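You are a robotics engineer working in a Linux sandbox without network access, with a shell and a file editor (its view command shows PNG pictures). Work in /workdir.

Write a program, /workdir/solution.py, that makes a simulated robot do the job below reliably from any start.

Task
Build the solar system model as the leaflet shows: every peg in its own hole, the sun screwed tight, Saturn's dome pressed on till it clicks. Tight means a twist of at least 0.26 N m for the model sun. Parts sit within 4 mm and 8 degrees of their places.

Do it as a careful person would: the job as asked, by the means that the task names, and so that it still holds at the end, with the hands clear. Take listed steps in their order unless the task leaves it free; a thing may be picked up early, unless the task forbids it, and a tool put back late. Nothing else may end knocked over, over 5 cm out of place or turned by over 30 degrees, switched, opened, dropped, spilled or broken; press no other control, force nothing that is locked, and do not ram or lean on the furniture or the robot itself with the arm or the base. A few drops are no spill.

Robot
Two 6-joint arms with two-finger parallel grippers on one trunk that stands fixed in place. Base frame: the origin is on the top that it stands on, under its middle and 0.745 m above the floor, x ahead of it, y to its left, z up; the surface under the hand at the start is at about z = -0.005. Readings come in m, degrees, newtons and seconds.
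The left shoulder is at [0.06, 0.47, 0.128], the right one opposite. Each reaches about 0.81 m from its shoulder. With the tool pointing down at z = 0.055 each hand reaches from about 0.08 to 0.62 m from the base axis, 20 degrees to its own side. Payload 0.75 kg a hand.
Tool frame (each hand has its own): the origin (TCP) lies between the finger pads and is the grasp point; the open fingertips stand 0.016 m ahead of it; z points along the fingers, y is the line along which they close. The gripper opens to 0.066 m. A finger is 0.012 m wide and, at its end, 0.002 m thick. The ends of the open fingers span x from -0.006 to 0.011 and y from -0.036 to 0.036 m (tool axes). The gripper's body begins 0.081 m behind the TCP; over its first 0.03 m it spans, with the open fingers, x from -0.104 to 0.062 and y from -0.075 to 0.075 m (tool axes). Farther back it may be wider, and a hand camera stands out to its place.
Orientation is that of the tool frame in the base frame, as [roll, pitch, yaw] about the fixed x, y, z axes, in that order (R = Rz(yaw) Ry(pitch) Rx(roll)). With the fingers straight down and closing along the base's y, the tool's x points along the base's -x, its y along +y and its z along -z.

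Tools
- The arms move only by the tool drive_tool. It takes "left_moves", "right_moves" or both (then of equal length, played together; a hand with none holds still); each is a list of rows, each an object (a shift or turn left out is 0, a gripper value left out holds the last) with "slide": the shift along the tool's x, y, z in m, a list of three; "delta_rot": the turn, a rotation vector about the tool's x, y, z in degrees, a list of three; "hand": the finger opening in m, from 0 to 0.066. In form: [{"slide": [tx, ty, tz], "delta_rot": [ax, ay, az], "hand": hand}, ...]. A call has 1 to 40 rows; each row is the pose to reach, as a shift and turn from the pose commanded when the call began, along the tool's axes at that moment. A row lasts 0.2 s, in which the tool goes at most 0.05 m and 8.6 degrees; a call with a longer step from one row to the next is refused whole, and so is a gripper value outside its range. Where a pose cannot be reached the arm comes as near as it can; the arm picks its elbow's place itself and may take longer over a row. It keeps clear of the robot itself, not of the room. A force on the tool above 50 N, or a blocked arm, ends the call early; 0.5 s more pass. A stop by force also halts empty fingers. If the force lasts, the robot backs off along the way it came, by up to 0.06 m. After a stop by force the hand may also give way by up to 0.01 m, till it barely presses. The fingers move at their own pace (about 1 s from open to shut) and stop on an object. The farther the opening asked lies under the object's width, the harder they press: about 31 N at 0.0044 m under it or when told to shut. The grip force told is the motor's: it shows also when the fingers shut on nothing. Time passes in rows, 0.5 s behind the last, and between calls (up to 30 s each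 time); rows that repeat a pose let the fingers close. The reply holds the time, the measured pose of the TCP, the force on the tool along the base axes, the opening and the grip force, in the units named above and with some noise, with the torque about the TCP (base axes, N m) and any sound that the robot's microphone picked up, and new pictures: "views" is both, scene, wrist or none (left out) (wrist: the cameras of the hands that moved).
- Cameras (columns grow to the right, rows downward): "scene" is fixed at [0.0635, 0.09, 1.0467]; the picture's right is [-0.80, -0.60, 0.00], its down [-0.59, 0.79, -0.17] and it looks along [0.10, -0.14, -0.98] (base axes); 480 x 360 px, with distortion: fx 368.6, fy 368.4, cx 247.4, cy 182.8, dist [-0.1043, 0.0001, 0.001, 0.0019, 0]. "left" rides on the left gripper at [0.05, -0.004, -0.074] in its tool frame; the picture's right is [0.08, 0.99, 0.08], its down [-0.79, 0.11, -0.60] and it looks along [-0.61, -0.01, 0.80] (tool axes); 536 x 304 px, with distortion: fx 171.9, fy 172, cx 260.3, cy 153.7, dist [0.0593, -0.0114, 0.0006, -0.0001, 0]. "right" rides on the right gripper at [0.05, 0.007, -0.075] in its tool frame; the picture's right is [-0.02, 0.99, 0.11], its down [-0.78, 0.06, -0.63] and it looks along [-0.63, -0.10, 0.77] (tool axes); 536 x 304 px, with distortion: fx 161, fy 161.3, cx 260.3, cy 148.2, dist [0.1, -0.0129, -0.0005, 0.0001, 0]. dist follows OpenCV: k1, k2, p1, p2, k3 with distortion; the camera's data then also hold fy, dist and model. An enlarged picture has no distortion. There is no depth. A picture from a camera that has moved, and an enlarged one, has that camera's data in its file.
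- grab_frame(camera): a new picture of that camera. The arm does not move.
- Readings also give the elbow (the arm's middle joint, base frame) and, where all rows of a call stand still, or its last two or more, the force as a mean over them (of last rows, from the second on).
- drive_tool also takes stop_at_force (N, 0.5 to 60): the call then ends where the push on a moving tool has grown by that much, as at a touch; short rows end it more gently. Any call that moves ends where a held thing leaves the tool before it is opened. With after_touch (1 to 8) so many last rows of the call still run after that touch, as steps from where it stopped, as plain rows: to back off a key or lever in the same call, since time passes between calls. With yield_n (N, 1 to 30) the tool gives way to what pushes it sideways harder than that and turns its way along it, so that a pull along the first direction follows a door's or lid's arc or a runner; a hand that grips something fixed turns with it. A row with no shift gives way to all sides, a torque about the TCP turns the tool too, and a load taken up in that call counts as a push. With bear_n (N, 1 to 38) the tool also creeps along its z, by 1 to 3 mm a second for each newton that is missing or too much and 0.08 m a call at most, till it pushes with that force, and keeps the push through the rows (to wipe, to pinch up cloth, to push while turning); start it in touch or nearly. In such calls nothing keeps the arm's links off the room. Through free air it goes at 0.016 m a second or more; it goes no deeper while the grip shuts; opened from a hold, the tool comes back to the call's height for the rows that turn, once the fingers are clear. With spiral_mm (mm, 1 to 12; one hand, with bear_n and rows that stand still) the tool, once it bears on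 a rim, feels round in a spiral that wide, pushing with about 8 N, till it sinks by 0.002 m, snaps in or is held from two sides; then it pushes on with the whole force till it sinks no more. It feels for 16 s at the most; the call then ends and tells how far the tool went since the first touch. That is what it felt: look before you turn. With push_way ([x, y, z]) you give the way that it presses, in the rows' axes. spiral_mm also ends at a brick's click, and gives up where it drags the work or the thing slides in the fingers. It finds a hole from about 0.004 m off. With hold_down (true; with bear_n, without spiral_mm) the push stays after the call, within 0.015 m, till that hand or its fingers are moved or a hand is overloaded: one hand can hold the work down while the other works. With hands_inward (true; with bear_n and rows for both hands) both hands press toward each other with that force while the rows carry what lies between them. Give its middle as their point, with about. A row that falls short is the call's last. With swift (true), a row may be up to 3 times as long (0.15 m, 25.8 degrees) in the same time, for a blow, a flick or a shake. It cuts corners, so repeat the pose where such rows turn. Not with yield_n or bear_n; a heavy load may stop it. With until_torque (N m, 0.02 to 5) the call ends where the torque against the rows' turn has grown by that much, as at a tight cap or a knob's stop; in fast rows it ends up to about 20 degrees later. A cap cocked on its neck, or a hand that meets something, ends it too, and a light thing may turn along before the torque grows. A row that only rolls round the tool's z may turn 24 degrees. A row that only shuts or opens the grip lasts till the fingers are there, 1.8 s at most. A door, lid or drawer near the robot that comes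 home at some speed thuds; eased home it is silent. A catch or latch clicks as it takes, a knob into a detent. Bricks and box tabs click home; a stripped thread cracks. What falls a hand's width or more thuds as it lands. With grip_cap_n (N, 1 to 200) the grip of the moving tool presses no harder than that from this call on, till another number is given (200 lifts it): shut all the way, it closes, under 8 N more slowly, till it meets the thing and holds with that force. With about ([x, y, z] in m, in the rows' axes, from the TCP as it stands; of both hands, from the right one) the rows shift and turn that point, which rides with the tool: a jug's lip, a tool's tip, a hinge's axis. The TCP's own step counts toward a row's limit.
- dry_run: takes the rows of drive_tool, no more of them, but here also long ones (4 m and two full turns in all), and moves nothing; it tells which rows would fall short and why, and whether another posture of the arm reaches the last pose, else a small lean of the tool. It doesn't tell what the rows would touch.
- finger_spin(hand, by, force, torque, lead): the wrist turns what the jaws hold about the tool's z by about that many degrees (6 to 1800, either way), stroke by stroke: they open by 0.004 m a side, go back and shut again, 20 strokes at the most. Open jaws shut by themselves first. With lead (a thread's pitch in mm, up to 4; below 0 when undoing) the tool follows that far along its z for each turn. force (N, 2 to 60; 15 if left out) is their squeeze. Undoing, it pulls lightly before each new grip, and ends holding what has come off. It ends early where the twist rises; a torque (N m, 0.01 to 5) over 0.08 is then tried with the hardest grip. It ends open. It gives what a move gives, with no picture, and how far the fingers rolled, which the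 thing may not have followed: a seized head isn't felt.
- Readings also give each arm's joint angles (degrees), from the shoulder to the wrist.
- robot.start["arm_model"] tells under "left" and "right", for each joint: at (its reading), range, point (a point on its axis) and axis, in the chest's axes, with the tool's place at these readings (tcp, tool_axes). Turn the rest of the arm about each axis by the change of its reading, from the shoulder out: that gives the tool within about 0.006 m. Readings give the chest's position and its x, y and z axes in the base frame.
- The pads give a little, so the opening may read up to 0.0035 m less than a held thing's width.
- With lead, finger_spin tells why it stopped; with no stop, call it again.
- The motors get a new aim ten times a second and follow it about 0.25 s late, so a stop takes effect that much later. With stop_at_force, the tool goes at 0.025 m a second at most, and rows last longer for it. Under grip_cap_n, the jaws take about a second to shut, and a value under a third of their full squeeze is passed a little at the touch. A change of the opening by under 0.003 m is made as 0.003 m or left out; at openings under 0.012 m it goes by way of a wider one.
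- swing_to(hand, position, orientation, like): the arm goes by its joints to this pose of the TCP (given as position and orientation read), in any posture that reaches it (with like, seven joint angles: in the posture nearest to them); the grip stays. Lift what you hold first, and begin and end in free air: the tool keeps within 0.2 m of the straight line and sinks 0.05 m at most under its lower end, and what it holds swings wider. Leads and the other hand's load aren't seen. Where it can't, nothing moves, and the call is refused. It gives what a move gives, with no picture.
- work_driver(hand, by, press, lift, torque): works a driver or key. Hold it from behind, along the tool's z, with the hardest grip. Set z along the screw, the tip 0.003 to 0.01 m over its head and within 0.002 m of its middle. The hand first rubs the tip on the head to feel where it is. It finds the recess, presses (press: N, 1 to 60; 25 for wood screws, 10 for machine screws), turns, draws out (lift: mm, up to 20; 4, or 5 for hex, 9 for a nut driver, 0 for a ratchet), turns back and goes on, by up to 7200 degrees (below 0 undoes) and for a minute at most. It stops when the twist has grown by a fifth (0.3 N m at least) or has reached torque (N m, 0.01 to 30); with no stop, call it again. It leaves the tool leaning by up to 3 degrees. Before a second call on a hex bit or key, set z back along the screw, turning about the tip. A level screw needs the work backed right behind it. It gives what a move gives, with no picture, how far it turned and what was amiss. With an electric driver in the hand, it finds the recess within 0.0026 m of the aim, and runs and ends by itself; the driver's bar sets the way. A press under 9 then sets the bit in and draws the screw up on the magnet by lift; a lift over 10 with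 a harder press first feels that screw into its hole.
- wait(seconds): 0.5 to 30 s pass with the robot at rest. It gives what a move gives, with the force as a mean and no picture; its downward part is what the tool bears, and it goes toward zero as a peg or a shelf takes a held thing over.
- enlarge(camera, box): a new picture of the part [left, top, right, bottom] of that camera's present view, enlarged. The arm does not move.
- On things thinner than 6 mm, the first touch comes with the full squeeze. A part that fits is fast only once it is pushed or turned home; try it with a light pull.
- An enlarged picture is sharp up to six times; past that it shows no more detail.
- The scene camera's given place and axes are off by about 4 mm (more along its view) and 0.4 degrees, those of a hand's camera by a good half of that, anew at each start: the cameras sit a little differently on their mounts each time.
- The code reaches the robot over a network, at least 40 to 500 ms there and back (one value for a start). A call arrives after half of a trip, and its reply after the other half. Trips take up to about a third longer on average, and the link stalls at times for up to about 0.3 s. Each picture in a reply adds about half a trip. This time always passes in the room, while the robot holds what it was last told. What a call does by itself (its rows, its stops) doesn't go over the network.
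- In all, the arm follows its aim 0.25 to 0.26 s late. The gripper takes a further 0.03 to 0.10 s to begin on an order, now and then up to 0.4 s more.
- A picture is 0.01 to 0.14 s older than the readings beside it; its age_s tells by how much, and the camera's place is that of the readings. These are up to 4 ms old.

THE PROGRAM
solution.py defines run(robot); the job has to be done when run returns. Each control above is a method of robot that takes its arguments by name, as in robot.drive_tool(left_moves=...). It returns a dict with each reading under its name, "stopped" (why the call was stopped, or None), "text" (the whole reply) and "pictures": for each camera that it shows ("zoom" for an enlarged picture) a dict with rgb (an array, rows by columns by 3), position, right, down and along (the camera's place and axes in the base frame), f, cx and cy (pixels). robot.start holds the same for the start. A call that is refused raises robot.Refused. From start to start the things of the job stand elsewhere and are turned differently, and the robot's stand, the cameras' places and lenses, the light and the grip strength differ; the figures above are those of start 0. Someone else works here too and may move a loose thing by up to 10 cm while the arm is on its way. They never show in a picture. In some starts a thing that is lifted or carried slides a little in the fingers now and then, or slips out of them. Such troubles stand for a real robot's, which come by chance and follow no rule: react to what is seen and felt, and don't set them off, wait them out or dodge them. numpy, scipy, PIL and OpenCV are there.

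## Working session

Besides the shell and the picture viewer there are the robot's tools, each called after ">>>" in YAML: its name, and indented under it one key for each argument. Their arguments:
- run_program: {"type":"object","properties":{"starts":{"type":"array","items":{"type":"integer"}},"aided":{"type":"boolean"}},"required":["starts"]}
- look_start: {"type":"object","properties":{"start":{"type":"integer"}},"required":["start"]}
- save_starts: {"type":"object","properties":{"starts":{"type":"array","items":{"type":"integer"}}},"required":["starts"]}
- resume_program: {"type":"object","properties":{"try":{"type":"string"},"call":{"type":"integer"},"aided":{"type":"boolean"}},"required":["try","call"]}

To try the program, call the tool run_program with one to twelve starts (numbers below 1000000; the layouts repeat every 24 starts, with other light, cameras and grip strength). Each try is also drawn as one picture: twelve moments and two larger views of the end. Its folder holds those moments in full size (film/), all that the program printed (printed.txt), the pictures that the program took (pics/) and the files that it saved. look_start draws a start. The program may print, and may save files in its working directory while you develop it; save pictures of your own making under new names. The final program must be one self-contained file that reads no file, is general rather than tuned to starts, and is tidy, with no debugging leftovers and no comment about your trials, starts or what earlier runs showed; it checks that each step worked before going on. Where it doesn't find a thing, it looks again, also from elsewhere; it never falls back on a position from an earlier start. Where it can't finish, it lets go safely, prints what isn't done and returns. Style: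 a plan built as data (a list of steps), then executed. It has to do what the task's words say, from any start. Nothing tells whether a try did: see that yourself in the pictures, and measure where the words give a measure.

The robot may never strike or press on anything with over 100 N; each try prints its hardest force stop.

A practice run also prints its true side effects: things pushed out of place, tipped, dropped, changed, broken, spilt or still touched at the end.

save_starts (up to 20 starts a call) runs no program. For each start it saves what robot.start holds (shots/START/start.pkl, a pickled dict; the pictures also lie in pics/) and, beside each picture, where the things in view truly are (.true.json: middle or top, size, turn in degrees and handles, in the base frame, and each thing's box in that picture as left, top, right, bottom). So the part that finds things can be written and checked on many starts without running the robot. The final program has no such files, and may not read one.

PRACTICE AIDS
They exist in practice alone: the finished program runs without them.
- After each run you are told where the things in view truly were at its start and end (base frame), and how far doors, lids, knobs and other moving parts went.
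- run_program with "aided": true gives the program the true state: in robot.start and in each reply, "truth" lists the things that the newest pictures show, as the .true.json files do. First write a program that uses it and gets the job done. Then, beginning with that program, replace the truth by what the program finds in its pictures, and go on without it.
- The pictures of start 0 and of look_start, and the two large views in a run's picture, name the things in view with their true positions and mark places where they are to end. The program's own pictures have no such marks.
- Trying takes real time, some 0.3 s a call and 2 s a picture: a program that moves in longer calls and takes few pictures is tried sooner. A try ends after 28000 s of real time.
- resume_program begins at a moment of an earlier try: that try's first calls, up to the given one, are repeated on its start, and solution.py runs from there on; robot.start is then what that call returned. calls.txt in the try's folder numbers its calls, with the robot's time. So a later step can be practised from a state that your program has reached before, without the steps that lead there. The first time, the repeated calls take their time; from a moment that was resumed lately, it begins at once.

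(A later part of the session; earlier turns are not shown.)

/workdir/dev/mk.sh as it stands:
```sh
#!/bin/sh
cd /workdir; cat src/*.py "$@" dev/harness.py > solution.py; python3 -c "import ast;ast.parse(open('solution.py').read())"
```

```bash
cd /workdir && sed -n 330,620p src/50_job.py; cat dev/harness.py; python3 dev/final.py
```

```text
        if norm(arm.place_of(point) - part.centre) > .006:
            self.let_go(part)
            self.lose(part, 'could not be reached that way')
        p, R = arm.pose()
        arm.grip(0)
        dbg('  shut', arm.reading('grip_width'), round(2 * part.radius, 4), arm.reading('ft_force'))
        if not arm.holds(part):
            self.let_go(part)
            self.lose(part, 'was missed by the fingers')
        load = self.parts.pop(part.name).moved(-R.T @ p, R.T)
        arm.load = load.at(load.centre * [1, 0, 1], load.axis)
        if any(self.sits(part, hole) for hole in HOLES):
            self.draw_out(part)
        else:
            arm.slide(p + .03 * UP, R, touch=True)
        self.see_load()

    def draw_out(self, part):
        """Lift the held peg out of the disc; if it wedges, set the disc down and lift again.

        Leaning toward the disc's middle, the peg comes loose as soon as the disc's edge rises.
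        """
        arm, gaps = self.arm, np.linspace(HOLE_DEPTH + .01, 0, 9)
        tip, R, inward = arm.load.foot, arm.pose()[1], unit(flat(self.disc.origin - part.foot))
        for _ in range(4):
            R = tip_over(UP, UP + 2 * DEG * inward) @ R
            foot = arm.place_of(tip)
            arm.approach(foot + gaps[0] * UP, R, tip, UP, gaps)
            self.check_hold()
            if self.disc_lies_level():
                return
            arm.approach(foot + HOLE_DEPTH * UP, R, tip, -UP, gaps - HOLE_DEPTH)
        self.let_go(part)
        self.lose(part, 'sticks in its hole')

    def let_go(self, part):
        arm = self.arm
        arm.grip(opening_for(part))
        arm.load, self.parts[part.name] = None, part
        p, R = arm.pose()
        arm.slide(p - (part.radius + .02) * R[:, 2], R, pace=.008, touch=True)

    def best_axes(self, terrain, goal):
        """The cost and the tool's axes of the best way to hold the load as the goal."""
        load, down = self.arm.load, tool_axes(0.)
        R = tip_over(UP, goal.axis) @ SPINS @ tip_over(down @ load.axis, UP) @ down
        cost = terrain.rate_holding(self.arm, goal.moved(.003 * UP), R, load.centre)
        return cost.min(), R[cost.argmin()]

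    def carry(self, goal, height):
        """Bring the load so high over its goal.  Gives the tool's axes."""
        cost, R = self.best_axes(self.terrain(), goal)
        dbg('  carry cost', round(cost, 1))
        if cost > 60:
            raise Trouble(f'the {goal.name} sits badly in the fingers')
        self.travel(goal.foot + height * UP - R @ self.arm.load.foot, R)
        return R

    def lay_down(self, goal):
        dbg('LAY', goal.name, mm(goal.centre), round(goal.tilt / DEG))
        R = self.carry(goal, .03)
        self.see_load()
        self.arm.approach(goal.centre, R, self.arm.load.centre, -UP, GAPS + [-.001, -.004])
        self.let_go(goal)

    def empty_hand(self):
        """Lay down what is still held after some trouble, as nearly at rest as the hand can."""
        if self.arm is None or self.arm.load is None:
            return
        self.check_hold()
        load, terrain = self.arm.load, self.terrain()
        at_rest = load.lying_tilt if load.name in HOLES else 0.

        def cost(goal):
            return self.best_axes(terrain, goal)[0] + 10 * abs(goal.tilt - at_rest)

        tilts = np.linspace(at_rest, angle_between(load.axis, -UP), 5)
        self.lay_down(min(self.resting_places(load, tilts), key=cost))

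    def insert(self, hole):
        """Set the load into its hole or onto its pin, and let go of it there."""
        arm, R = self.arm, None
        for attempt in range(8):
            goal, sunk = self.seat(arm.load, hole)
            if R is None:
                R = self.carry(goal, sunk + .032)
            if hole in CARRIER:    # step aside, so that the load does not hide the pin
                lookout = goal.foot + (sunk + .04) * UP - flat(R @ [.033, 0, .045])
                arm.slide(lookout, R, arm.load.foot)
            self.see_disc(goal.foot)
            if hole in CARRIER:
                self.see(self.parts[CARRIER[hole]])
            self.see_load()
            before, goal = goal, self.seat(arm.load, hole)[0]
            tip, axis = arm.load.foot, R @ arm.load.axis
            if norm(goal.foot - before.foot) > .008 or angle_between(axis, goal.axis) > 7 * DEG:
                R = None
                continue
            R, mouth = tip_over(axis, goal.axis) @ R, goal.foot + sunk * goal.axis
            sight = unit(flat(mouth - arm.camera(arm.angles)[0]))
            aside = .0012 * (attempt > 3) * (-1) ** attempt * sight
            gaps = GAPS + list(-np.arange(.002, sunk + .005, .004))
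            arm.approach(mouth + aside, R, tip, -goal.axis, gaps)
            entered = mouth[2] - (.75 if hole in HOLES else .55) * sunk
            if arm.place_of(tip)[2] > entered and attempt >= 2 and hole in HOLES:
                arm.drive([arm.aim] * 3, bear_n=5, spiral_mm=3, push_way=(R.T @ -UP).tolist())
                dbg('  spiral', mm(arm.place_of(tip) - mouth), arm.reading('ft_force'))
            elif goal.foot[2] + .002 < arm.place_of(tip)[2] < mouth[2] - .002:
                arm.press(6, tip)
                dbg('  pressed', mm(arm.place_of(tip) - mouth), arm.reading('ft_force'))
            dbg('  in', attempt, mm(arm.place_of(tip) - mouth), 'of', mm(sunk), arm.reading('ft_force'))
            self.check_hold()
            if arm.place_of(tip)[2] < entered and norm(flat(arm.place_of(tip) - mouth)) < .006:
                arm.press(0, tip)
                return self.let_go(goal)
            arm.slide(flat(arm.place_of(tip)) + (mouth[2] + .034) * UP, R, tip, touch=True)
            arm.reset_aim()
            if attempt in (3, 7):
                self.tried.append((goal.centre, R))
                R = None
        raise Trouble(f'the {goal.name} does not go into its place')

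    # -- the steps

    def fit(self, name):
        """Put the part in its place."""
        for _ in range(4):
            part = self.locate(name)
            if self.sits(part, name):
                return
            grasp, goal, hole = self.choose_move(part)
            self.pick(part, grasp)
            if hole is None:
                self.lay_down(goal)
                continue
            self.insert(hole)
            self.see_disc(goal.foot)
            goal, sunk = self.seat(part, hole)
            part = self.see(goal)
            if hole not in CARRIER:
                part.axis = unit(part.centre - goal.foot - sunk / 2 * UP)
        raise Trouble(f'the {name} does not sit right')

    def screw(self, name):
        """Turn the sun down its thread in strokes, bearing on it so that the disc stays put."""
        self.use(min(self.arms, key=lambda arm: norm(arm.shoulder - self.disc.origin)))
        arm, point = self.arm, .007 * UP
        for _ in range(8):
            sun = self.parts[name]
            x, y, _ = sun.centre - arm.shoulder
            R = tool_axes(np.arctan2(y, x)) @ turn(2, -155 * DEG)
            self.travel(sun.centre + .04 * UP - R @ point, R, OPEN)
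            self.see_disc(self.disc.origin)
            upright = sun.at(self.parts[name].centre, UP, self.disc.origin[2] + .001)
            sun = self.see(upright, slack=.001)
            to_go = (sun.foot - self.disc.origin)[2] / (self.disc.scale * THREAD_PITCH) * 2 * np.pi
            arm.approach(sun.centre, R, point, -UP, np.subtract(GAPS, GAPS[-1]))
            arm.grip(0)
            arm.press(9, point)
            dbg('stroke', mm(sun.foot - self.disc.origin), 'to go', round(to_go / DEG), arm.reading('ft_force'), arm.reading('grip_width'))
            free = min(arm.aim[5] + to_go - 80 * DEG, JOINT_LIMITS[5, 1])
            if free > arm.aim[5]:
                arm.roll(free, 14 * DEG, until_torque=.2)
                dbg('  rolled', round(arm.angles[5] / DEG), arm.reading('wrist_torque'), arm.reading('ft_force'), arm.reading('grip_width'))
            twist = self.tighten(point) if arm.aim[5] < JOINT_LIMITS[5, 1] - 10 * DEG else 0
            arm.roll(arm.angles[5])
            arm.press(0, point)
            self.let_go(sun)
            self.see_disc(self.disc.origin)
            sun = self.see(self.parts[name], slack=.001)
            dbg('tight', twist, mm(sun.foot - self.disc.origin))
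            if twist >= TIGHT and (sun.foot - self.disc.origin)[2] < .0015:
                return
        raise Trouble('the sun does not get tight')

    def tighten(self, point):
        """Turn on in small steps.  Gives the twist reached, or 0 if the stroke ends first."""
        arm, strain, most = self.arm, 0, 0
        arm.press(11, point)
        while arm.aim[5] < JOINT_LIMITS[5, 1]:
            twist = arm.reading('wrist_torque')[2]
            dbg('    twist', round(arm.angles[5] / DEG, 1), twist, arm.reading('ft_force'))
            strain, most = strain + max(0, twist - .3), max(most, twist)
            if twist >= THREAD_END or strain > 2:
                return most
            if twist > .3:
                arm.press(11 + 4 * strain, point)
            arm.roll(arm.aim[5] + (1 if twist > .17 else 2.5) * DEG)
        return 0

    def click(self, name):
        """Press on the dome with the shut fingertips until it is heard to snap home."""
        if self.snapped:
            return
        R = self.hover(self.parts[name])
        arm, dome = self.arm, self.see(self.parts[name])
        top = dome.centre + dome.top * UP
        arm.grip(0)
        arm.approach(top, R, TIPS, -UP, GAPS + [-.001, -.004])
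        anchor = top
        for newtons in range(8, 41, 4):
            arm.press(newtons, TIPS, flat(anchor - arm.place_of(TIPS)))
            dbg('  press', newtons, mm(arm.place_of(TIPS) - top), arm.reading('ft_force'), arm.heard)
            drift = arm.place_of(TIPS) - top
            anchor = anchor - .7 * drift
            if 'snap' in arm.heard or norm(drift) > .009:
                break
        arm.press(0, TIPS)
        arm.slide(top + .03 * UP, R, TIPS, touch=True)
        arm.grip(OPEN)
        if 'snap' not in arm.heard:
            raise Trouble('the dome did not click')

    def straighten(self, name):
        """If the press has left Saturn leaning in its hole, centre its dome between the fingers."""
        lean = TCP
        for _ in range(3):
            R = self.hover(self.parts[name], lean)
            self.see_disc(self.parts[name].centre)
            arm, dome = self.arm, self.parts[name]
            if lean.any():
                dome = dome.at(flat(self.disc.world(HOLES['bowl'])) + dome.centre * UP)
                arm.approach(dome.centre, R, TIPS, -UP, np.subtract(GAPS, GAPS[-1]))
                arm.grip(2 * dome.radius)
                dbg('  pinch', mm(arm.place_of(TIPS) - dome.centre), arm.reading('grip_width'), arm.reading('ft_force'), arm.reading('gripper_force'))
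                self.let_go(dome)
            lean = flat(self.see(self.parts['ring'], slack=.05).axis)
            if norm(lean) < 2 * DEG:
                return
        raise Trouble('Saturn does not stand upright')

    def shows_in_place(self, name, views):
        part = self.parts[name]
        near, rods = best_views(views, part.centre, part.radius), bool(part.prints)
        tries = [part.at(pose.centre, pose.axis).fit(near, reaches, rods, expected=pose)
                 for pose in (part, self.seat(part, name)[0])
                 for reaches in ((.003, .0015, .001), (.001, .001))]
        seen = max(tries, key=lambda pose: pose.match)
        dbg('  review', name, mm(seen.centre - self.seat(seen, name)[0].centre), round(seen.match, 2))
        in_place = seen.match > .48 and (name == 'ring' or self.sits(seen, name))
        if in_place:
            self.parts[name] = seen
        return in_place

    def review(self, _):
        """Look at the finished model from all sides; what is out of place is fitted again."""
        views = []
        for name in self.fitted:
            if name != 'bowl' and not self.shows_in_place(name, views):
                views = self.look_round(self.parts[name])
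                self.see_disc(self.disc.origin)
                if not self.shows_in_place(name, views):
                    self.lose(self.parts[name], 'is out of its place')


# Each step names a method of Builder and what it is done to, in the order of the leaflet.
PLAN = [('survey', 'table'),
        ('fit', 'sun'), ('screw', 'sun'),
        ('fit', 'venus'), ('fit', 'mercury'),
        ('fit', 'mars'), ('fit', 'moon'), ('fit', 'earth'),
        ('fit', 'neptune'), ('fit', 'uranus'), ('fit', 'jupiter'),
        ('fit', 'bowl'), ('fit', 'ring'), ('fit', 'dome'), ('click', 'dome'),
        ('straighten', 'dome'), ('review', 'model')]


def run(robot):
    """Carry out PLAN, always the first step that is not done; each one gets five tries."""
    def attempt(action, *arguments):
        try:
            action(*arguments)
        except (Trouble, robot.Refused) as trouble:
            print('Trouble:', trouble)
            dbg('TROUBLE', trouble)
            return False
        return True

    builder, pending, failures = Builder(robot), PLAN, Counter()
    while pending and failures[pending[0]] < 5:
        action, name = step = pending[0]
        dbg('STEP', *step)
        if attempt(builder.empty_hand) and attempt(getattr(builder, action), name):
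            builder.done.append(step)
        else:
            failures[step] += 1
        pending = [step for step in PLAN if step not in builder.done]
    attempt(builder.empty_hand)
    attempt(builder.use, None)
    print('Not done: ' + ', '.join(map(' '.join, pending)) if pending else 'The model is built.')


# ---- development harness (not part of the final program)
import pickle as _pk, time as _time, traceback as _tb, os as _os, sys as _sys
np.set_printoptions(precision=4, suppress=True, linewidth=200)
class Rec:
    def __init__(s, robot):
        s.r = robot; s.start = robot.start; s.Refused = robot.Refused; s.truth = {}; s.n = 0; s.old = None; s.z = 0
        if robot.start.get('time_s', 1) > 0:
            _sys.path.insert(0, '/workdir/dev'); import replay
            run, n = open('/workdir/dev/resume.txt').read().split()
            s.old = replay.Replay('/workdir/runs/' + run); s.upto = int(n); s.start = s.old.start; s.old.Refused = s.Refused
        s.log = [('start', {}, s.strip(s.start))]; s.tr(s.start); s.t = 0; s.w0 = _time.time()
        s.out = open('dbg.txt', 'w')
    def tr(s, r):
        for t in r.get('truth') or []: s.truth[t['name'].split()[-1]] = t
    def strip(s, r):
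        r = dict(r); r['pictures'] = {k: {a: b for a, b in v.items() if a != 'rgb'} for k, v in r.get('pictures', {}).items()}; return r
    def __getattr__(s, name):
        if name.startswith('__'): raise AttributeError(name)
        def f(**kw):
            try: r = getattr(s.old if s.old and s.n < s.upto else s.r, name)(**kw)
            except s.Refused as e:
                s.n += 1; s.log.append((name, kw, {'refused': str(e)})); dbg('REFUSED', name, e); raise
            s.n += 1; s.z += name == 'enlarge'; s.log.append((name, kw, s.strip(r))); s.tr(r); s.t = r.get('time_s', s.t)
            if name != 'enlarge':
                x = [l for l in r['text'].split('\n') if l and not l.startswith(('time_s', 'left_', 'right_', 'chest', 'left joints allow', 'right joints allow'))]
                if x or r['stopped']: dbg('   >>', name, r['stopped'], '|', ' | '.join(x))
            return r
        return f
REC = None
def dbg(*a):
    if REC is None: return print(*a)
    print(f'[{REC.n} z{REC.z} {REC.t:.0f}s w{_time.time()-REC.w0:.0f}]', *a, file=REC.out, flush=True)
def mm(x): return np.round(np.asarray(x) * 1000, 1)
CASES = []
_refit = Part.refit
def _rf(part, v, slack, **k):
    CASES.append(dict(n=REC.n, who=_sys._getframe(1).f_code.co_name, name=part.name, scale=part.scale, centre=part.centre, axis=part.axis, floor=part.floor, slack=slack,
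      views=[dict(n=REC.n, f=v.f, middle=v.middle, size=v.size, C=v.C, M=v.M, opening=v.opening, tool=v.tool)]))
    return _refit(part, v, slack, **k)
Part.refit = _rf
SETS = []
_vi = View.__init__
def _init(s, pic, arm): _vi(s, pic, arm); s.n = REC.n if REC else 0
View.__init__ = _init
def _state(b, kind, views, **k):
    d = lambda x: (x.origin, x.yaw, x.scale)
    pp = lambda p: dict(name=p.name, scale=p.scale, centre=p.centre, axis=p.axis, floor=p.floor)
    pv = lambda v: dict(n=v.n, f=v.f, middle=v.middle, size=v.size, C=v.C, M=v.M, opening=v.opening, tool=v.tool)
    SETS.append(dict(kind=kind, n=REC.n if REC else 0, views=[pv(v) for v in views], disc=d(b.disc), board=d(b.board), parts=[pp(p) for p in b.parts.values()],
                     done=list(b.done), leaflet=tuple(b.leaflet), errors=[a.error for a in b.arms], **k))
_note, _recognise, _see_disc, _choose = Builder.note_parts, Part.recognise, Builder.see_disc, Builder.choose_move
def _n(b, names, views, *a, **k): _state(b, 'note', views, names=names); return _note(b, names, views, *a, **k)
def _r(p, views, *a, **k):
    f = _sys._getframe(1)
    if f.f_code.co_name in ('locate', 'inspect'): _state(f.f_locals['self'], 'inspect', views, names=[p.name])
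    return _recognise(p, views, *a, **k)
def _s(b, near):
    x = _see_disc(b, near); f = _sys._getframe(1)
    if f.f_code.co_name == 'review': _state(b, 'review', f.f_locals['views'])
    return x
def _c(b, part): _state(b, 'move', [], names=[part.name]); return _choose(b, part)
Builder.note_parts, Part.recognise, Builder.see_disc, Builder.choose_move = _n, _r, _s, _c
_main = run
def run(robot):
    global REC
    REC = Rec(robot)
    try: _main(REC)
    except BaseException:
        dbg(_tb.format_exc()); print('CRASH', _tb.format_exc()[-400:])
    finally:
        dbg('end'); _pk.dump(REC.log, open('log.pkl', 'wb')); _pk.dump(CASES, open('cases.pkl', 'wb')); _pk.dump(SETS, open('sets.pkl', 'wb'))
1789 lines; 0 over 100
unused def run
UNDEFINED run {'trouble'}
```

```bash
cd /workdir && cat exp/draw2.py; cat > exp/sat.py <<'E'
PLAN = [('survey', 'table'), ('fit', 'bowl'), ('fit', 'ring'), ('fit', 'dome'), ('click', 'dome'),
        ('straighten', 'dome'), ('review', 'model')]
E
sh dev/mk.sh exp/sat.py; ls runs | tail -15; df -h . | tail -1
```

```text
_draw, _app = Builder.draw_out, Arm.approach
def _lean(amount):
    def f(b, part):
        n = [0]
        def app(arm, goal, R, point, way, gaps):
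            n[0] += 1
            if n[0] == 2: Arm.approach = _app
            _app(arm, goal, tip_over(UP, UP + amount * unit(flat(part.centre - b.disc.origin))) @ R, point, way, gaps)
        Arm.approach = app
        try: _draw(b, part)
        finally: Arm.approach = _app
    f.__name__ = 'lean%+.2f' % amount
    return f
def _shuffle(b, name):
    b.done.remove(('fit', name))
    for k, (hole, how) in enumerate([('moon', _draw), ('jupiter', _lean(.19)), ('moon', _lean(.19)), ('uranus', _lean(-.11)), ('moon', _draw), ('neptune', _lean(.15)), ('moon', _draw), (name, _draw)]):
        Builder.draw_out = how
        try:
            b.empty_hand(); part = b.locate(name); goal = b.seat(part, hole)[0]
            g = best_grasp(b.terrain(name), b.arms, part, goal)
            dbg('DRAW', how.__name__, g.arm.side, round(g.cost, 1), 'r', mm(norm(flat(part.centre - b.disc.origin))), REC.truth['disc']['centre'], REC.truth['disc']['yaw'], REC.truth[name]['centre'])
            b.pick(part, g); b.tried.clear(); b.insert(hole); b.see_disc(goal.foot)
            goal, sunk = b.seat(part, hole); part = b.see(goal); part.axis = unit(part.centre - goal.foot - sunk / 2 * UP)
        except Trouble as t: dbg('TROUBLE', t)
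    b.done.append(('fit', name))
Builder.shuffle = _shuffle
PLAN = [('survey', 'table'), ('fit', 'venus'), ('shuffle', 'venus')]
034_start152
035_start153
035_start154
035_start155
035_start156
035_start157
035_start158
035_start159
035_start160
035_start161
035_start162
035_start163
035_start171
036_start155
037_start155
/dev/vda        252G   15G   67G  18% /
```

>>> run_program:
  starts: [162,155]
  aided: true

```text
start 162: the program ran to its end; ended at 390 s after 320 calls; force stops 0; side effects: none; picture: runs/040_start162/film.png
truly, at the start (base frame, m): model mercury middle [0.304, -0.309, 0.017], turned -99.0 degrees; model venus middle [0.351, 0.224, 0.025], turned 101.0 degrees; model earth middle [0.218, -0.152, 0.026], turned -152.0 degrees; model jupiter middle [0.457, 0.328, 0.033], turned -178.0 degrees; saturn bowl middle [0.352, -0.127, 0.027], turned -73.0 degrees; model uranus middle [0.276, 0.273, 0.029], turned 104.0 degrees; model neptune middle [0.305, 0.346, 0.028], turned 164.0 degrees; saturn ring middle [0.337, -0.211, 0.011], turned 78.0 degrees; model sun middle [0.428, -0.063, 0.019], turned 72.0 degrees; saturn dome middle [0.419, -0.208, 0.021], turned -88.0 degrees; orbit disc middle [0.333, 0.049, 0.013], turned -88.0 degrees; cream work board middle [0.333, 0.049, 0.004], turned -88.0 degrees; solar system leaflet middle [0.598, 0.028, 0.125], turned -86.0 degrees; pink t-shirt middle [0.38, -0.424, 0.024], its own corners (two of the hem, then the upper outer ends) [[0.387, -0.503, -0.007], [0.376, -0.432, -0.007], [0.477, -0.372, -0.007], [0.305, -0.482, -0.007]], the middle of its top edge [0.399, -0.34, -0.003], 20% lying open
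truly, at the end (base frame, m): model mercury middle [0.304, -0.309, 0.017], turned -99.0 degrees; model venus middle [0.351, 0.224, 0.025], turned 101.0 degrees; model mars middle [0.434, 0.236, 0.024], turned 42.0 degrees; model jupiter middle [0.457, 0.328, 0.033], turned -178.0 degrees; saturn bowl middle [0.398, -0.01, 0.032], turned -109.0 degrees; model uranus middle [0.276, 0.273, 0.029], turned 104.0 degrees; model neptune middle [0.305, 0.346, 0.028], turned 164.0 degrees; saturn ring middle [0.399, -0.01, 0.053], turned 15.0 degrees; model sun middle [0.428, -0.063, 0.019], turned 72.0 degrees; saturn dome middle [0.398, -0.01, 0.065], turned -151.0 degrees; pink t-shirt middle [0.38, -0.424, 0.024], its own corners (two of the hem, then the upper outer ends) [[0.387, -0.503, -0.007], [0.376, -0.432, -0.007], [0.477, -0.372, -0.007], [0.305, -0.482, -0.007]], the middle of its top edge [0.399, -0.34, -0.003], 20% lying open
The model is built.

start 155: the program ran to its end; ended at 452 s after 365 calls; force stops 0; side effects: none; picture: runs/040_start155/film.png
truly, at the start (base frame, m): model venus middle [0.346, 0.325, 0.033], turned -60.0 degrees; model earth middle [0.153, 0.023, 0.028], turned -14.0 degrees; model mars middle [0.45, 0.346, 0.026], turned -82.0 degrees; model jupiter middle [0.454, 0.219, 0.041], turned -141.0 degrees; saturn bowl middle [0.332, -0.179, 0.035], turned 57.0 degrees; model uranus middle [0.317, 0.203, 0.036], turned 170.0 degrees; model neptune middle [0.396, 0.311, 0.036], turned 64.0 degrees; saturn ring middle [0.318, -0.238, 0.019], turned 88.0 degrees; model sun middle [0.403, -0.137, 0.035], turned -59.0 degrees; saturn dome middle [0.4, -0.242, 0.029], turned -93.0 degrees; orbit disc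 middle [0.337, 0.023, 0.021], turned -93.0 degrees; cream work board middle [0.337, 0.023, 0.012], turned -93.0 degrees; solar system leaflet middle [0.601, 0.009, 0.132], turned -93.0 degrees; pink t-shirt middle [0.342, -0.453, 0.031], its own corners (two of the hem, then the upper outer ends) [[0.343, -0.532, 0.001], [0.338, -0.459, 0.001], [0.443, -0.409, 0.0], [0.263, -0.503, 0.0]], the middle of its top edge [0.369, -0.37, 0.004], 20% lying open
truly, at the end (base frame, m): model mercury middle [0.227, -0.198, 0.031], turned 63.0 degrees; model venus middle [0.346, 0.325, 0.033], turned -60.0 degrees; model earth middle [0.153, 0.023, 0.028], turned -14.0 degrees; model mars middle [0.45, 0.346, 0.026], turned -82.0 degrees; model jupiter middle [0.454, 0.219, 0.041], turned -141.0 degrees; saturn bowl middle [0.396, -0.042, 0.04], turned 29.0 degrees; model uranus middle [0.317, 0.203, 0.036], turned 170.0 degrees; model neptune middle [0.396, 0.311, 0.036], turned 64.0 degrees; model moon middle [0.153, -0.05, 0.024], turned -128.0 degrees; saturn ring middle [0.396, -0.042, 0.06], turned -121.0 degrees; model sun middle [0.403, -0.137, 0.035], turned -59.0 degrees; saturn dome middle [0.396, -0.042, 0.073], turned -122.0 degrees; pink t-shirt middle [0.342, -0.453, 0.031], its own corners (two of the hem, then the upper outer ends) [[0.343, -0.532, 0.001], [0.338, -0.459, 0.001], [0.443, -0.409, 0.0], [0.263, -0.503, 0.0]], the middle of its top edge [0.369, -0.37, 0.004], 20% lying open
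The model is built.
```

```bash
cd /workdir && ls runs | tail -5; grep -v "down\|travel" runs/040_start162/dbg.txt | sed -n '1,200p' | cut -c1-220
```

```text
035_start171
036_start155
037_start155
040_start155
040_start162
[0 z0 0s w0] STEP survey table
[189 z161 143s w176] disc [0.3288 0.0455 0.0174] -88.861341977803 0.9602645242379222 [9, 9]
[189 z161 143s w183] leaflet 0.84 (array([500.4,  14.3,  -7.6]), 2)
[189 z161 143s w237] found ring[329, -214, 11] t0 m0.97 mercury[294, -312, 35] t0 m0.89 jupiter[456, 322, 48] t0 m0.87 mars[432, 231, 42] t0 m0.88 moon[173, 349, 34] t0 m0.83 neptune[304, 342, 45] t0 m0.84 uranus[274, 27
[189 z161 143s w237] STEP fit bowl
[189 z161 143s w238] MOVE bowl to bowl right cost 1.5 direct 1.5 tilt 16 axis in tool [-0.2756 -0.     -0.9613] [2. 0. 8.]
[192 z162 179s w266]   see bowl [-0.   0.1 -0.3] foot [-0.3  0.7 -0.2] tilt 0.6 match 0.7
[198 z162 188s w274]   shut 0.0307 0.0323 [-2.7, -2.9, 0.9]
[200 z163 190s w281]   load [2.7 0.2 6.9] moved [ 0.2  0.2 -0.9] foot [ 0.6  0.2 -1. ] match 0.76 0.0307
[200 z163 190s w281]   carry cost 1.1
[204 z164 199s w296]   disc [-0.1  0.2 -0.2] [-0.02  0.   -0.04]
[205 z165 199s w302]   load [2.6 0.2 6.7] moved [-0.  -0.  -0.2] foot [-0.3 -0.1 -0.2] match 0.77 0.0307
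[215 z165 215s w324]   in 0 [  0.8   1.9 -14.7] of 13.4 [3.8, 5.5, 7.0]
[219 z166 220s w334]   disc [ 0.5 -0.4  0.1] [-0.06 -0.    0.03]
[220 z167 220s w338]   see bowl [-0.  -0.8 -0.2] foot [ 0.1 -0.8 -0.2] tilt 0.2 match 0.67
[220 z167 220s w338] STEP fit ring
[220 z167 220s w338] MOVE ring to ring right cost 1.4 direct 1.4 tilt 16 axis in tool [-0.2756 -0.     -0.9613] [2. 0. 8.]
[224 z168 231s w347]   see ring [-0.4  0.9 -1.3] foot [-0.4  0.9 -1.3] tilt 0.1 match 0.96
[230 z168 241s w357]   shut 0.053 0.0563 [-2.5, -1.5, 1.5]
[232 z169 242s w364]   load [2.9 0.4 6.6] moved [ 0.6  0.4 -2.4] foot [ 0.6  0.4 -2.4] match 0.96 0.053
[232 z169 242s w365]   carry cost 1.1
[237 z170 254s w389]   disc [-0.5 -0.  -0.2] [-0.01  0.03 -0.05]
[238 z171 254s w396]   see bowl [ 0.2  0.6 -0.2] foot [ 0.1 -0.2 -0.2] tilt 0.1 match 0.72
[239 z172 254s w403]   load [3.3 0.  6.3] moved [ 0.3 -0.4 -0.3] foot [ 0.3 -0.4 -0.3] match 0.94 0.053
[247 z172 271s w426]   in 0 [ 2.1  2.5 -2. ] of 10.7 [4.5, 5.7, 6.4]
[250 z173 274s w435]   disc [-0.   0.1  0.1] [-0.04  0.03  0.05]
[251 z174 274s w440]   see bowl [0.8 1.1 0.3] foot [-0.2 -0.5  0.3] tilt 2.2 match 0.7
[252 z175 274s w447]   load [3.1 0.1 9.1] moved [-0.1  0.1  2.8] foot [-0.1  0.1  2.8] match 0.95 0.0527
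[261 z175 291s w470]   in 1 [  0.5   0.6 -11.7] of 10.7 [4.8, 6.0, 5.1]
[265 z176 296s w481]   disc [ 0.2 -0.2  0. ] [-0.02 -0.02 -0.04]
[266 z177 296s w484]   see ring [-0.4 -0.4 -1.9] foot [-0.3 -0.3 -1.9] tilt 0.1 match 0.93
[266 z177 296s w484] STEP fit dome
[266 z177 296s w484] MOVE dome to dome right cost 4.1 direct 4.1 tilt 8 axis in tool [ 0.1386 -0.     -0.9903] [ 3.   0.  13.6]
[269 z178 308s w495]   see dome [ 0.3  0.7 -1. ] foot [ 0.3  0.7 -1. ] tilt 0.2 match 0.93
[275 z178 318s w504]   shut 0.0316 0.0325 [-0.1, -0.9, 1.2]
[277 z179 319s w510]   load [ 3.3  0.4 14.2] moved [ 1.2  0.4 -0.9] foot [ 1.2  0.3 -0.9] match 0.92 0.0316
[277 z179 319s w511]   carry cost 2.0
[283 z180 339s w539]   disc [ 0.6  0.6 -0.1] [-0.    0.06  0.07]
[284 z181 339s w543]   see ring [-0.1 -0.6 -0. ] foot [-0.1 -0.5 -0. ] tilt 0.2 match 0.95
[285 z182 339s w547]   load [ 3.2  0.4 14.3] moved [-0.1  0.   0.1] foot [-0.1  0.   0.1] match 0.91 0.0316
[293 z182 355s w564]    >> drive_tool None | heard: snap
[293 z182 355s w564]   pressed [-0.3 -0.2 -6.1] [-2.5, -3.1, 7.5]
[293 z182 355s w564]   in 0 [-0.3 -0.2 -6.1] of 4.8 [-2.5, -3.1, 7.5]
[297 z183 360s w573]   disc [-0.2 -0.1  0. ] [0.   0.03 0.03]
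[298 z184 360s w577]   see dome [-0.1 -0.   1.2] foot [-0.1 -0.   1.2] tilt 0.2 match 0.92
[298 z184 360s w577] STEP click dome
[298 z184 360s w577] STEP straighten dome
[301 z185 371s w588]   disc [ 0.  -0.3  0.5] [-0.1  -0.01  0.01]
[302 z186 371s w592]   see ring [ 0.5  0.8 -0.2] foot [ 0.5  0.8 -0.2] tilt 0.1 match 0.87
[302 z186 371s w592] STEP review model
[302 z186 371s w592]   review ring [ 0.  -0.1 -2.1] 0.0
[319 z201 383s w610]   disc [ 0.1  0.2 -0.3] [-0.06  0.02 -0.02]
[319 z201 383s w610]   review ring [-0.2 -0.5 -1.2] 0.87
[319 z201 383s w610]   review dome [-0.4 -0.3  0.3] 0.92
[320 z201 390s w615] end
```

```bash
cd /workdir && grep -v "down\|travel" runs/040_start155/dbg.txt | sed -n '/fit ring/,$p' | cut -c1-220; cat exp/pics.py exp/inhand.py
```

```text
[219 z167 224s w349] STEP fit ring
[219 z167 224s w350] MOVE ring to ring right cost 1.1 direct 1.1 tilt 16 axis in tool [-0.2756  0.     -0.9613] [2. 0. 8.]
[223 z168 238s w362]   see ring [ 0.1 -0.7 -1.1] foot [ 0.1 -0.7 -1.1] tilt 0.1 match 0.95
[229 z168 248s w372]   shut 0.0529 0.0567 [2.0, 2.6, 4.0]
[231 z169 250s w380]   load [1.4 0.1 6.9] moved [ 0.1  0.1 -1.8] foot [ 0.2  0.1 -1.8] match 0.96 0.0529
[231 z169 250s w380]   carry cost 0.8
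[236 z170 264s w404]   disc [-0.1 -0.2 -0.3] [-0.07 -0.01 -0.03]
[237 z171 264s w410]   see bowl [ 0.2 -0.1  0.8] foot [ 0.3 -1.1  0.8] tilt 0.3 match 0.66
[238 z172 264s w416]   load [ 0.9 -0.1  6.7] moved [-0.5 -0.2 -0.3] foot [-0.5 -0.2 -0.3] match 0.95 0.0529
[247 z172 281s w438]   in 0 [ -0.1   0.7 -12.3] of 10.7 [4.0, 3.3, 4.7]
[251 z173 286s w449]   disc [-0.1  0.1  0.2] [-0.08 -0.02  0.02]
[252 z174 286s w452]   see ring [ 0.1  1.5 -2.4] foot [ 0.1  1.5 -2.4] tilt 0.1 match 0.96
[252 z174 286s w452] STEP fit dome
[252 z174 286s w453] MOVE dome to dome right cost 3.0 direct 3.0 tilt 8 axis in tool [-0.1386 -0.     -0.9903] [ 3.   0.  13.6]
[255 z175 294s w460]   see dome [ 0.2 -0.1 -0.2] foot [ 0.1 -0.2 -0.2] tilt 0.4 match 0.92
[261 z175 303s w468]   shut 0.0306 0.0327 [-4.8, -3.2, 0.7]
[263 z176 305s w475]   load [ 2.8  0.2 10.9] moved [-0.7  0.2 -1. ] foot [-0.7  0.4 -1. ] match 0.93 0.0306
[263 z176 305s w476]   carry cost 1.0
[268 z177 315s w493]   disc [-0.1 -0.2 -0.1] [-0.05  0.02 -0.02]
[269 z178 315s w498]   see ring [ 0.1 -0.4 -0.2] foot [ 0.1 -0.4 -0.2] tilt 0.4 match 0.96
[270 z179 315s w503]   load [ 2.8  0.1 10.7] moved [-0.1 -0.  -0.2] foot [-0.1 -0.  -0.2] match 0.93 0.0306
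[278 z179 332s w527]   pressed [-0.6 -0.1 -3.1] [1.2, 3.4, 12.1]
[278 z179 332s w527]   in 0 [-0.6 -0.1 -3.1] of 4.9 [1.2, 3.4, 12.1]
[282 z180 336s w543]   disc [0.2 0.1 0.4] [-0.08  0.01  0.04]
[283 z181 336s w546]   see dome [-0.  -0.2  0.5] foot [-0.1 -0.2  0.5] tilt 0.2 match 0.95
[283 z181 336s w546] STEP click dome
[286 z182 344s w552]   see dome [-0.   0.2  0.2] foot [-0.   0.2  0.2] tilt 0.2 match 0.94
[295 z182 356s w568]   press 8 [-2.2 -1.4 -3.6] [0.6, 1.9, 10.3] 
[296 z182 357s w572]    >> drive_tool None | heard: snap
[296 z182 357s w572]   press 12 [-2.4 -1.9 -4.4] [-0.3, 0.0, 16.1] snap
[299 z182 363s w581] STEP straighten dome
[301 z183 364s w585]   disc [ 0.   0.1 -0.2] [-0.07  0.05 -0.02]
[302 z184 364s w588]   see ring [2.4 2.  0. ] foot [2.3 2.  0. ] tilt 3.6 match 0.87
[307 z186 378s w602]   NO TRACK
[313 z186 387s w609]   pinch [ 0.6  1.  -0.6] 0.0329 [1.9, -0.3, 2.4] 0.0
[316 z187 390s w616]   see ring [-3.5 -1.8  0.3] foot [-3.3 -1.7  0.3] tilt 2.5 match 0.8
[321 z188 403s w630]   disc [-0.   0.1 -0.3] [-0.08  0.01  0.01]
[327 z188 413s w639]   pinch [ 1.5 -0.8  0.6] 0.0329 [-0.2, 0.2, 2.3] 0.1
[330 z189 416s w644]   see ring [1.2 0.6 0.3] foot [1.2 0.6 0.3] tilt 0.1 match 0.84
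[330 z189 416s w644] STEP review model
[330 z189 416s w644]   review ring [ 0.4  1.9 -2. ] 0.0
[364 z218 443s w681]   disc [-0.1  0.2  0.3] [ 0.09 -0.05 -0.02]
[364 z218 443s w681]   review ring [ 0.3  0.8 -1.8] 0.92
[364 z218 443s w681]   review dome [ 0.1 -0.1  0.1] 0.93
[365 z218 452s w687] end
import sys; sys.path.insert(0,'/workdir/dev')
import plot,cv2,os
run=sys.argv[1].replace('s','_start',1) if '_' not in sys.argv[1] else sys.argv[1]; ims=[]
ns=[]
for a in sys.argv[2:]:
    ns+=range(int(a.split('-')[0]),int(a.split('-')[-1])+1)
for n in ns:
    f='/workdir/runs/%s/pics/%03d_zoom.png'%(run,n)
    if os.path.exists(f):
        im=cv2.imread(f); cv2.putText(im,str(n),(5,22),0,.7,(0,0,255),2); ims.append(im)
if len(ims)>12: ims=[cv2.resize(i,None,fx=.72,fy=.72,interpolation=cv2.INTER_AREA) for i in ims]
plot.grid(ims,4 if len(ims)>12 else 3); print(len(ims))
import sys,json; sys.path.insert(0,'/workdir/dev')
from replay import *
m=load_src()
class R: start=pickle.load(open('/workdir/shots/155/start.pkl','rb'))
arm=m.Arm(R,'right'); arm.opening=.053
for f in ['035_start155/pics/841','035_start155/pics/848','037_start155/pics/856']:
    p=json.load(open('/workdir/runs/'+f+'_zoom.json')); p['rgb']=cv2.imread('/workdir/runs/'+f+'_zoom.png')[:,:,::-1].copy()
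    v=m.View(p,arm); P,Rr=v.tool
    for sc in (.967,):
        part=m.Part('ring',sc,P+Rr@[.002,0,.007],Rr@m.unit(np.array([-.2756,0,-.9613])))
        for k in range(2): part=part.refit(v,.05,held=True)
        print(f,sc,m.mm(Rr.T@(part.centre-P)),Rr.T@part.axis,part.match)
```

```bash
cd /workdir && ls runs/035_start162 && cat runs/035_start162/printed.txt && sed -n '775,870p' runs/035_start162/calls.txt | cut -c1-260
```

```text
calls.txt
film
film.png
log.pkl
pics
printed.txt
sets.pkl
solution.py
Trouble: the dome does not go into its place
Trouble: the moon is out of its place
The model is built.
775 1099.1 s enlarge
776 1100.8 s enlarge
777 1106.1 s drive_tool
778 1107.1 s drive_tool
779 1108.2 s drive_tool
780 1109.3 s drive_tool
781 1110.3 s drive_tool
782 1111.4 s drive_tool
783 1112.4 s drive_tool
784 1114.1 s drive_tool
785 1115.8 s drive_tool
786 1124.4 s drive_tool
787 1128.0 s drive_tool
788 1129.3 s drive_tool
789 1131.1 s drive_tool
790 1131.2 s enlarge
791 1133.2 s enlarge
792 1135.1 s enlarge
793 1140.3 s drive_tool
794 1141.3 s drive_tool
795 1142.5 s drive_tool
796 1143.5 s drive_tool
797 1144.6 s drive_tool
798 1145.8 s drive_tool
799 1146.9 s drive_tool
800 1148.5 s drive_tool
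801 1150.5 s drive_tool
802 1150.6 s enlarge
803 1152.5 s enlarge
804 1154.3 s enlarge
805 1159.5 s drive_tool
806 1160.5 s drive_tool
807 1161.6 s drive_tool
808 1162.6 s drive_tool
809 1163.7 s drive_tool
810 1164.7 s drive_tool
811 1165.8 s drive_tool
812 1167.6 s drive_tool
813 1169.4 s drive_tool
814 1169.6 s enlarge
815 1171.4 s enlarge
816 1173.1 s enlarge
817 1178.2 s drive_tool
818 1179.3 s drive_tool
819 1180.3 s drive_tool
820 1181.4 s drive_tool
821 1182.4 s drive_tool
822 1183.5 s drive_tool
823 1184.5 s drive_tool
824 1186.3 s drive_tool
825 1188.2 s drive_tool
826 1188.3 s enlarge
827 1190.3 s enlarge
828 1191.9 s enlarge
829 1196.9 s drive_tool
830 1198.0 s drive_tool
831 1199.0 s drive_tool
832 1200.1 s drive_tool
833 1201.1 s drive_tool
834 1202.2 s drive_tool
835 1203.2 s drive_tool
836 1204.9 s drive_tool
837 1206.9 s drive_tool
838 1214.1 s drive_tool
839 1216.3 s drive_tool
840 1216.4 s enlarge
841 1220.5 s drive_tool
842 1221.6 s drive_tool
843 1222.6 s drive_tool
844 1223.7 s drive_tool
845 1224.7 s drive_tool
846 1225.8 s drive_tool
847 1226.8 s drive_tool
848 1228.8 s drive_tool
849 1230.6 s drive_tool
850 1236.3 s drive_tool
851 1236.4 s enlarge
852 1236.6 s enlarge
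853 1236.8 s enlarge
854 1237.0 s enlarge
855 1237.2 s enlarge
856 1237.4 s enlarge
857 1237.6 s enlarge
858 1242.7 s drive_tool
859 1242.8 s enlarge
860 1243.0 s enlarge
861 1243.2 s enlarge
862 1243.4 s enlarge
863 1243.6 s enlarge
864 1243.8 s enlarge
865 1244.0 s enlarge
866 1249.1 s drive_tool
867 1249.2 s enlarge
868 1249.4 s enlarge
869 1249.6 s enlarge
870 1249.8 s enlarge
```

```bash
cd /workdir && ls -la runs/035_start162/*.pkl; sh dev/mk.sh
```

```text
-rw-r--r-- 1 agent agent  4835 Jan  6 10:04 runs/035_start162/log.pkl
-rw-r--r-- 1 agent agent 11139 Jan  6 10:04 runs/035_start162/sets.pkl
```

>>> run_program:
  starts: [162,153,156]
  aided: true

```text
start 162: the program ran to its end; ended at 1107 s after 791 calls; force stops 0; side effects: none; picture: runs/041_start162/film.png
truly, at the start (base frame, m): model mercury middle [0.304, -0.309, 0.017], turned -99.0 degrees; model venus middle [0.351, 0.224, 0.025], turned 101.0 degrees; model earth middle [0.218, -0.152, 0.026], turned -152.0 degrees; model jupiter middle [0.457, 0.328, 0.033], turned -178.0 degrees; saturn bowl middle [0.352, -0.127, 0.027], turned -73.0 degrees; model uranus middle [0.276, 0.273, 0.029], turned 104.0 degrees; model neptune middle [0.305, 0.346, 0.028], turned 164.0 degrees; saturn ring middle [0.337, -0.211, 0.011], turned 78.0 degrees; model sun middle [0.428, -0.063, 0.019], turned 72.0 degrees; saturn dome middle [0.419, -0.208, 0.021], turned -88.0 degrees; orbit disc middle [0.333, 0.049, 0.013], turned -88.0 degrees; cream work board middle [0.333, 0.049, 0.004], turned -88.0 degrees; solar system leaflet middle [0.598, 0.028, 0.125], turned -86.0 degrees; pink t-shirt middle [0.38, -0.424, 0.024], its own corners (two of the hem, then the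 upper outer ends) [[0.387, -0.503, -0.007], [0.376, -0.432, -0.007], [0.477, -0.372, -0.007], [0.305, -0.482, -0.007]], the middle of its top edge [0.399, -0.34, -0.003], 20% lying open
truly, at the end (base frame, m): model mercury middle [0.29, 0.066, 0.028], turned 153.0 degrees; model venus middle [0.307, 0.005, 0.03], turned 89.0 degrees; model earth middle [0.309, 0.109, 0.031], turned -86.0 degrees; model mars middle [0.266, 0.026, 0.029], turned 84.0 degrees; model jupiter middle [0.381, 0.115, 0.038], turned 136.0 degrees; saturn bowl middle [0.396, -0.008, 0.032], turned -106.0 degrees; model uranus middle [0.327, -0.043, 0.033], turned -154.0 degrees; model neptune middle [0.433, 0.064, 0.033], turned -160.0 degrees; model moon middle [0.273, 0.12, 0.027], turned 119.0 degrees; saturn ring middle [0.395, -0.008, 0.053], turned 12.0 degrees; model sun middle [0.332, 0.052, 0.046], turned 141.0 degrees; saturn dome middle [0.396, -0.008, 0.065], turned -143.0 degrees; pink t-shirt middle [0.38, -0.424, 0.024], its own corners (two of the hem, then the upper outer ends) [[0.387, -0.503, -0.007], [0.376, -0.432, -0.007], [0.477, -0.372, -0.007], [0.305, -0.482, -0.007]], the middle of its top edge [0.399, -0.34, -0.003], 20% lying open
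The model is built.

start 153: the program ran to its end; ended at 1115 s after 817 calls; force stops 0; side effects: none; picture: runs/041_start153/film.png
truly, at the start (base frame, m): model mercury middle [0.205, -0.249, 0.023], turned 103.0 degrees; model venus middle [0.286, 0.186, 0.025], turned -97.0 degrees; model earth middle [0.167, -0.284, 0.02], turned -55.0 degrees; model mars middle [0.388, 0.153, 0.024], turned 107.0 degrees; model jupiter middle [0.255, 0.124, 0.033], turned -126.0 degrees; saturn bowl middle [0.297, -0.187, 0.027], turned -66.0 degrees; model uranus middle [0.165, 0.117, 0.028], turned -112.0 degrees; model neptune middle [0.357, 0.178, 0.028], turned -113.0 degrees; model moon middle [0.156, 0.269, 0.002], turned -1.0 degrees; saturn ring middle [0.311, -0.284, 0.011], turned 77.0 degrees; model sun middle [0.432, -0.198, 0.018], turned 1.0 degrees; saturn dome middle [0.391, -0.276, 0.021], turned -85.0 degrees; orbit disc middle [0.291, -0.026, 0.013], turned -85.0 degrees; cream work board middle [0.291, -0.026, 0.005], turned -85.0 degrees; solar system leaflet middle [0.561, -0.018, 0.125], turned -82.0 degrees; pink t-shirt middle [0.366, -0.496, 0.024], its own corners (two of the hem, then the upper outer ends) [[0.378, -0.575, -0.006], [0.363, -0.504, -0.007], [0.459, -0.438, -0.007], [0.295, -0.558, -0.007]], the middle of its top edge [0.38, -0.411, -0.003], 20% lying open
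truly, at the end (base frame, m): model mercury middle [0.249, -0.016, 0.028], turned 144.0 degrees; model venus middle [0.269, -0.075, 0.03], turned -27.0 degrees; model earth middle [0.265, 0.028, 0.031], turned 148.0 degrees; model mars middle [0.227, -0.058, 0.029], turned 121.0 degrees; model jupiter middle [0.337, 0.038, 0.038], turned -109.0 degrees; saturn bowl middle [0.358, -0.083, 0.032], turned -72.0 degrees; model uranus middle [0.292, -0.122, 0.033], turned -89.0 degrees; model neptune middle [0.391, -0.009, 0.033], turned 136.0 degrees; model moon middle [0.229, 0.036, 0.027], turned 40.0 degrees; saturn ring middle [0.358, -0.083, 0.052], turned 30.0 degrees; model sun middle [0.291, -0.027, 0.046], turned -4.0 degrees; saturn dome middle [0.358, -0.083, 0.065], turned 149.0 degrees; pink t-shirt middle [0.366, -0.496, 0.024], its own corners (two of the hem, then the upper outer ends) [[0.378, -0.575, -0.006], [0.363, -0.504, -0.007], [0.459, -0.438, -0.007], [0.295, -0.558, -0.007]], the middle of its top edge [0.38, -0.411, -0.003], 20% lying open
The model is built.

start 156: the program ran to its end; ended at 1201 s after 859 calls; force stops 0; side effects: none; picture: runs/041_start156/film.png
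truly, at the start (base frame, m): model mercury middle [0.186, -0.103, 0.021], turned 162.0 degrees; model venus middle [0.377, 0.411, 0.004], turned -4.0 degrees; model earth middle [0.185, 0.026, 0.024], turned 52.0 degrees; model mars middle [0.425, 0.231, 0.028], turned -131.0 degrees; model jupiter middle [0.428, 0.357, 0.037], turned 45.0 degrees; saturn bowl middle [0.351, -0.085, 0.031], turned -58.0 degrees; model uranus middle [0.179, 0.192, 0.027], turned -156.0 degrees; model neptune middle [0.351, 0.366, 0.032], turned -153.0 degrees; model moon middle [0.201, 0.328, 0.026], turned -67.0 degrees; saturn ring middle [0.34, -0.196, 0.015], turned 88.0 degrees; model sun middle [0.437, -0.082, 0.023], turned 91.0 degrees; saturn dome middle [0.422, -0.192, 0.025], turned -88.0 degrees; orbit disc middle [0.335, 0.064, 0.017], turned -88.0 degrees; cream work board middle [0.335, 0.064, 0.008], turned -88.0 degrees; solar system leaflet middle [0.606, 0.071, 0.128], turned -86.0 degrees; pink t-shirt middle [0.384, -0.409, 0.028], its own corners (two of the hem, then the upper outer ends) [[0.392, -0.488, -0.003], [0.38, -0.417, -0.003], [0.48, -0.356, -0.003], [0.309, -0.467, -0.003]], the middle of its top edge [0.403, -0.325, 0.001], 20% lying open
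truly, at the end (base frame, m): model mercury middle [0.293, 0.078, 0.032], turned -138.0 degrees; model venus middle [0.31, 0.018, 0.034], turned -97.0 degrees; model earth middle [0.312, 0.122, 0.035], turned 87.0 degrees; model mars middle [0.269, 0.038, 0.033], turned -93.0 degrees; model jupiter middle [0.384, 0.128, 0.042], turned -1.0 degrees; saturn bowl middle [0.399, 0.005, 0.036], turned 52.0 degrees; model uranus middle [0.33, -0.03, 0.037], turned -19.0 degrees; model neptune middle [0.436, 0.077, 0.037], turned 41.0 degrees; model moon middle [0.277, 0.133, 0.031], turned 60.0 degrees; saturn ring middle [0.399, 0.005, 0.057], turned 33.0 degrees; model sun middle [0.335, 0.065, 0.05], turned 93.0 degrees; saturn dome middle [0.399, 0.005, 0.069], turned 0.0 degrees; pink t-shirt middle [0.384, -0.409, 0.028], its own corners (two of the hem, then the upper outer ends) [[0.392, -0.488, -0.003], [0.38, -0.417, -0.003], [0.48, -0.356, -0.003], [0.309, -0.467, -0.003]], the middle of its top edge [0.403, -0.325, 0.001], 20% lying open; cream work board middle [0.335, 0.064, 0.008], turned -88.0 degrees; orbit disc middle [0.335, 0.065, 0.017], turned -88.0 degrees
Trouble: the bowl is not where it was
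The model is built.
```

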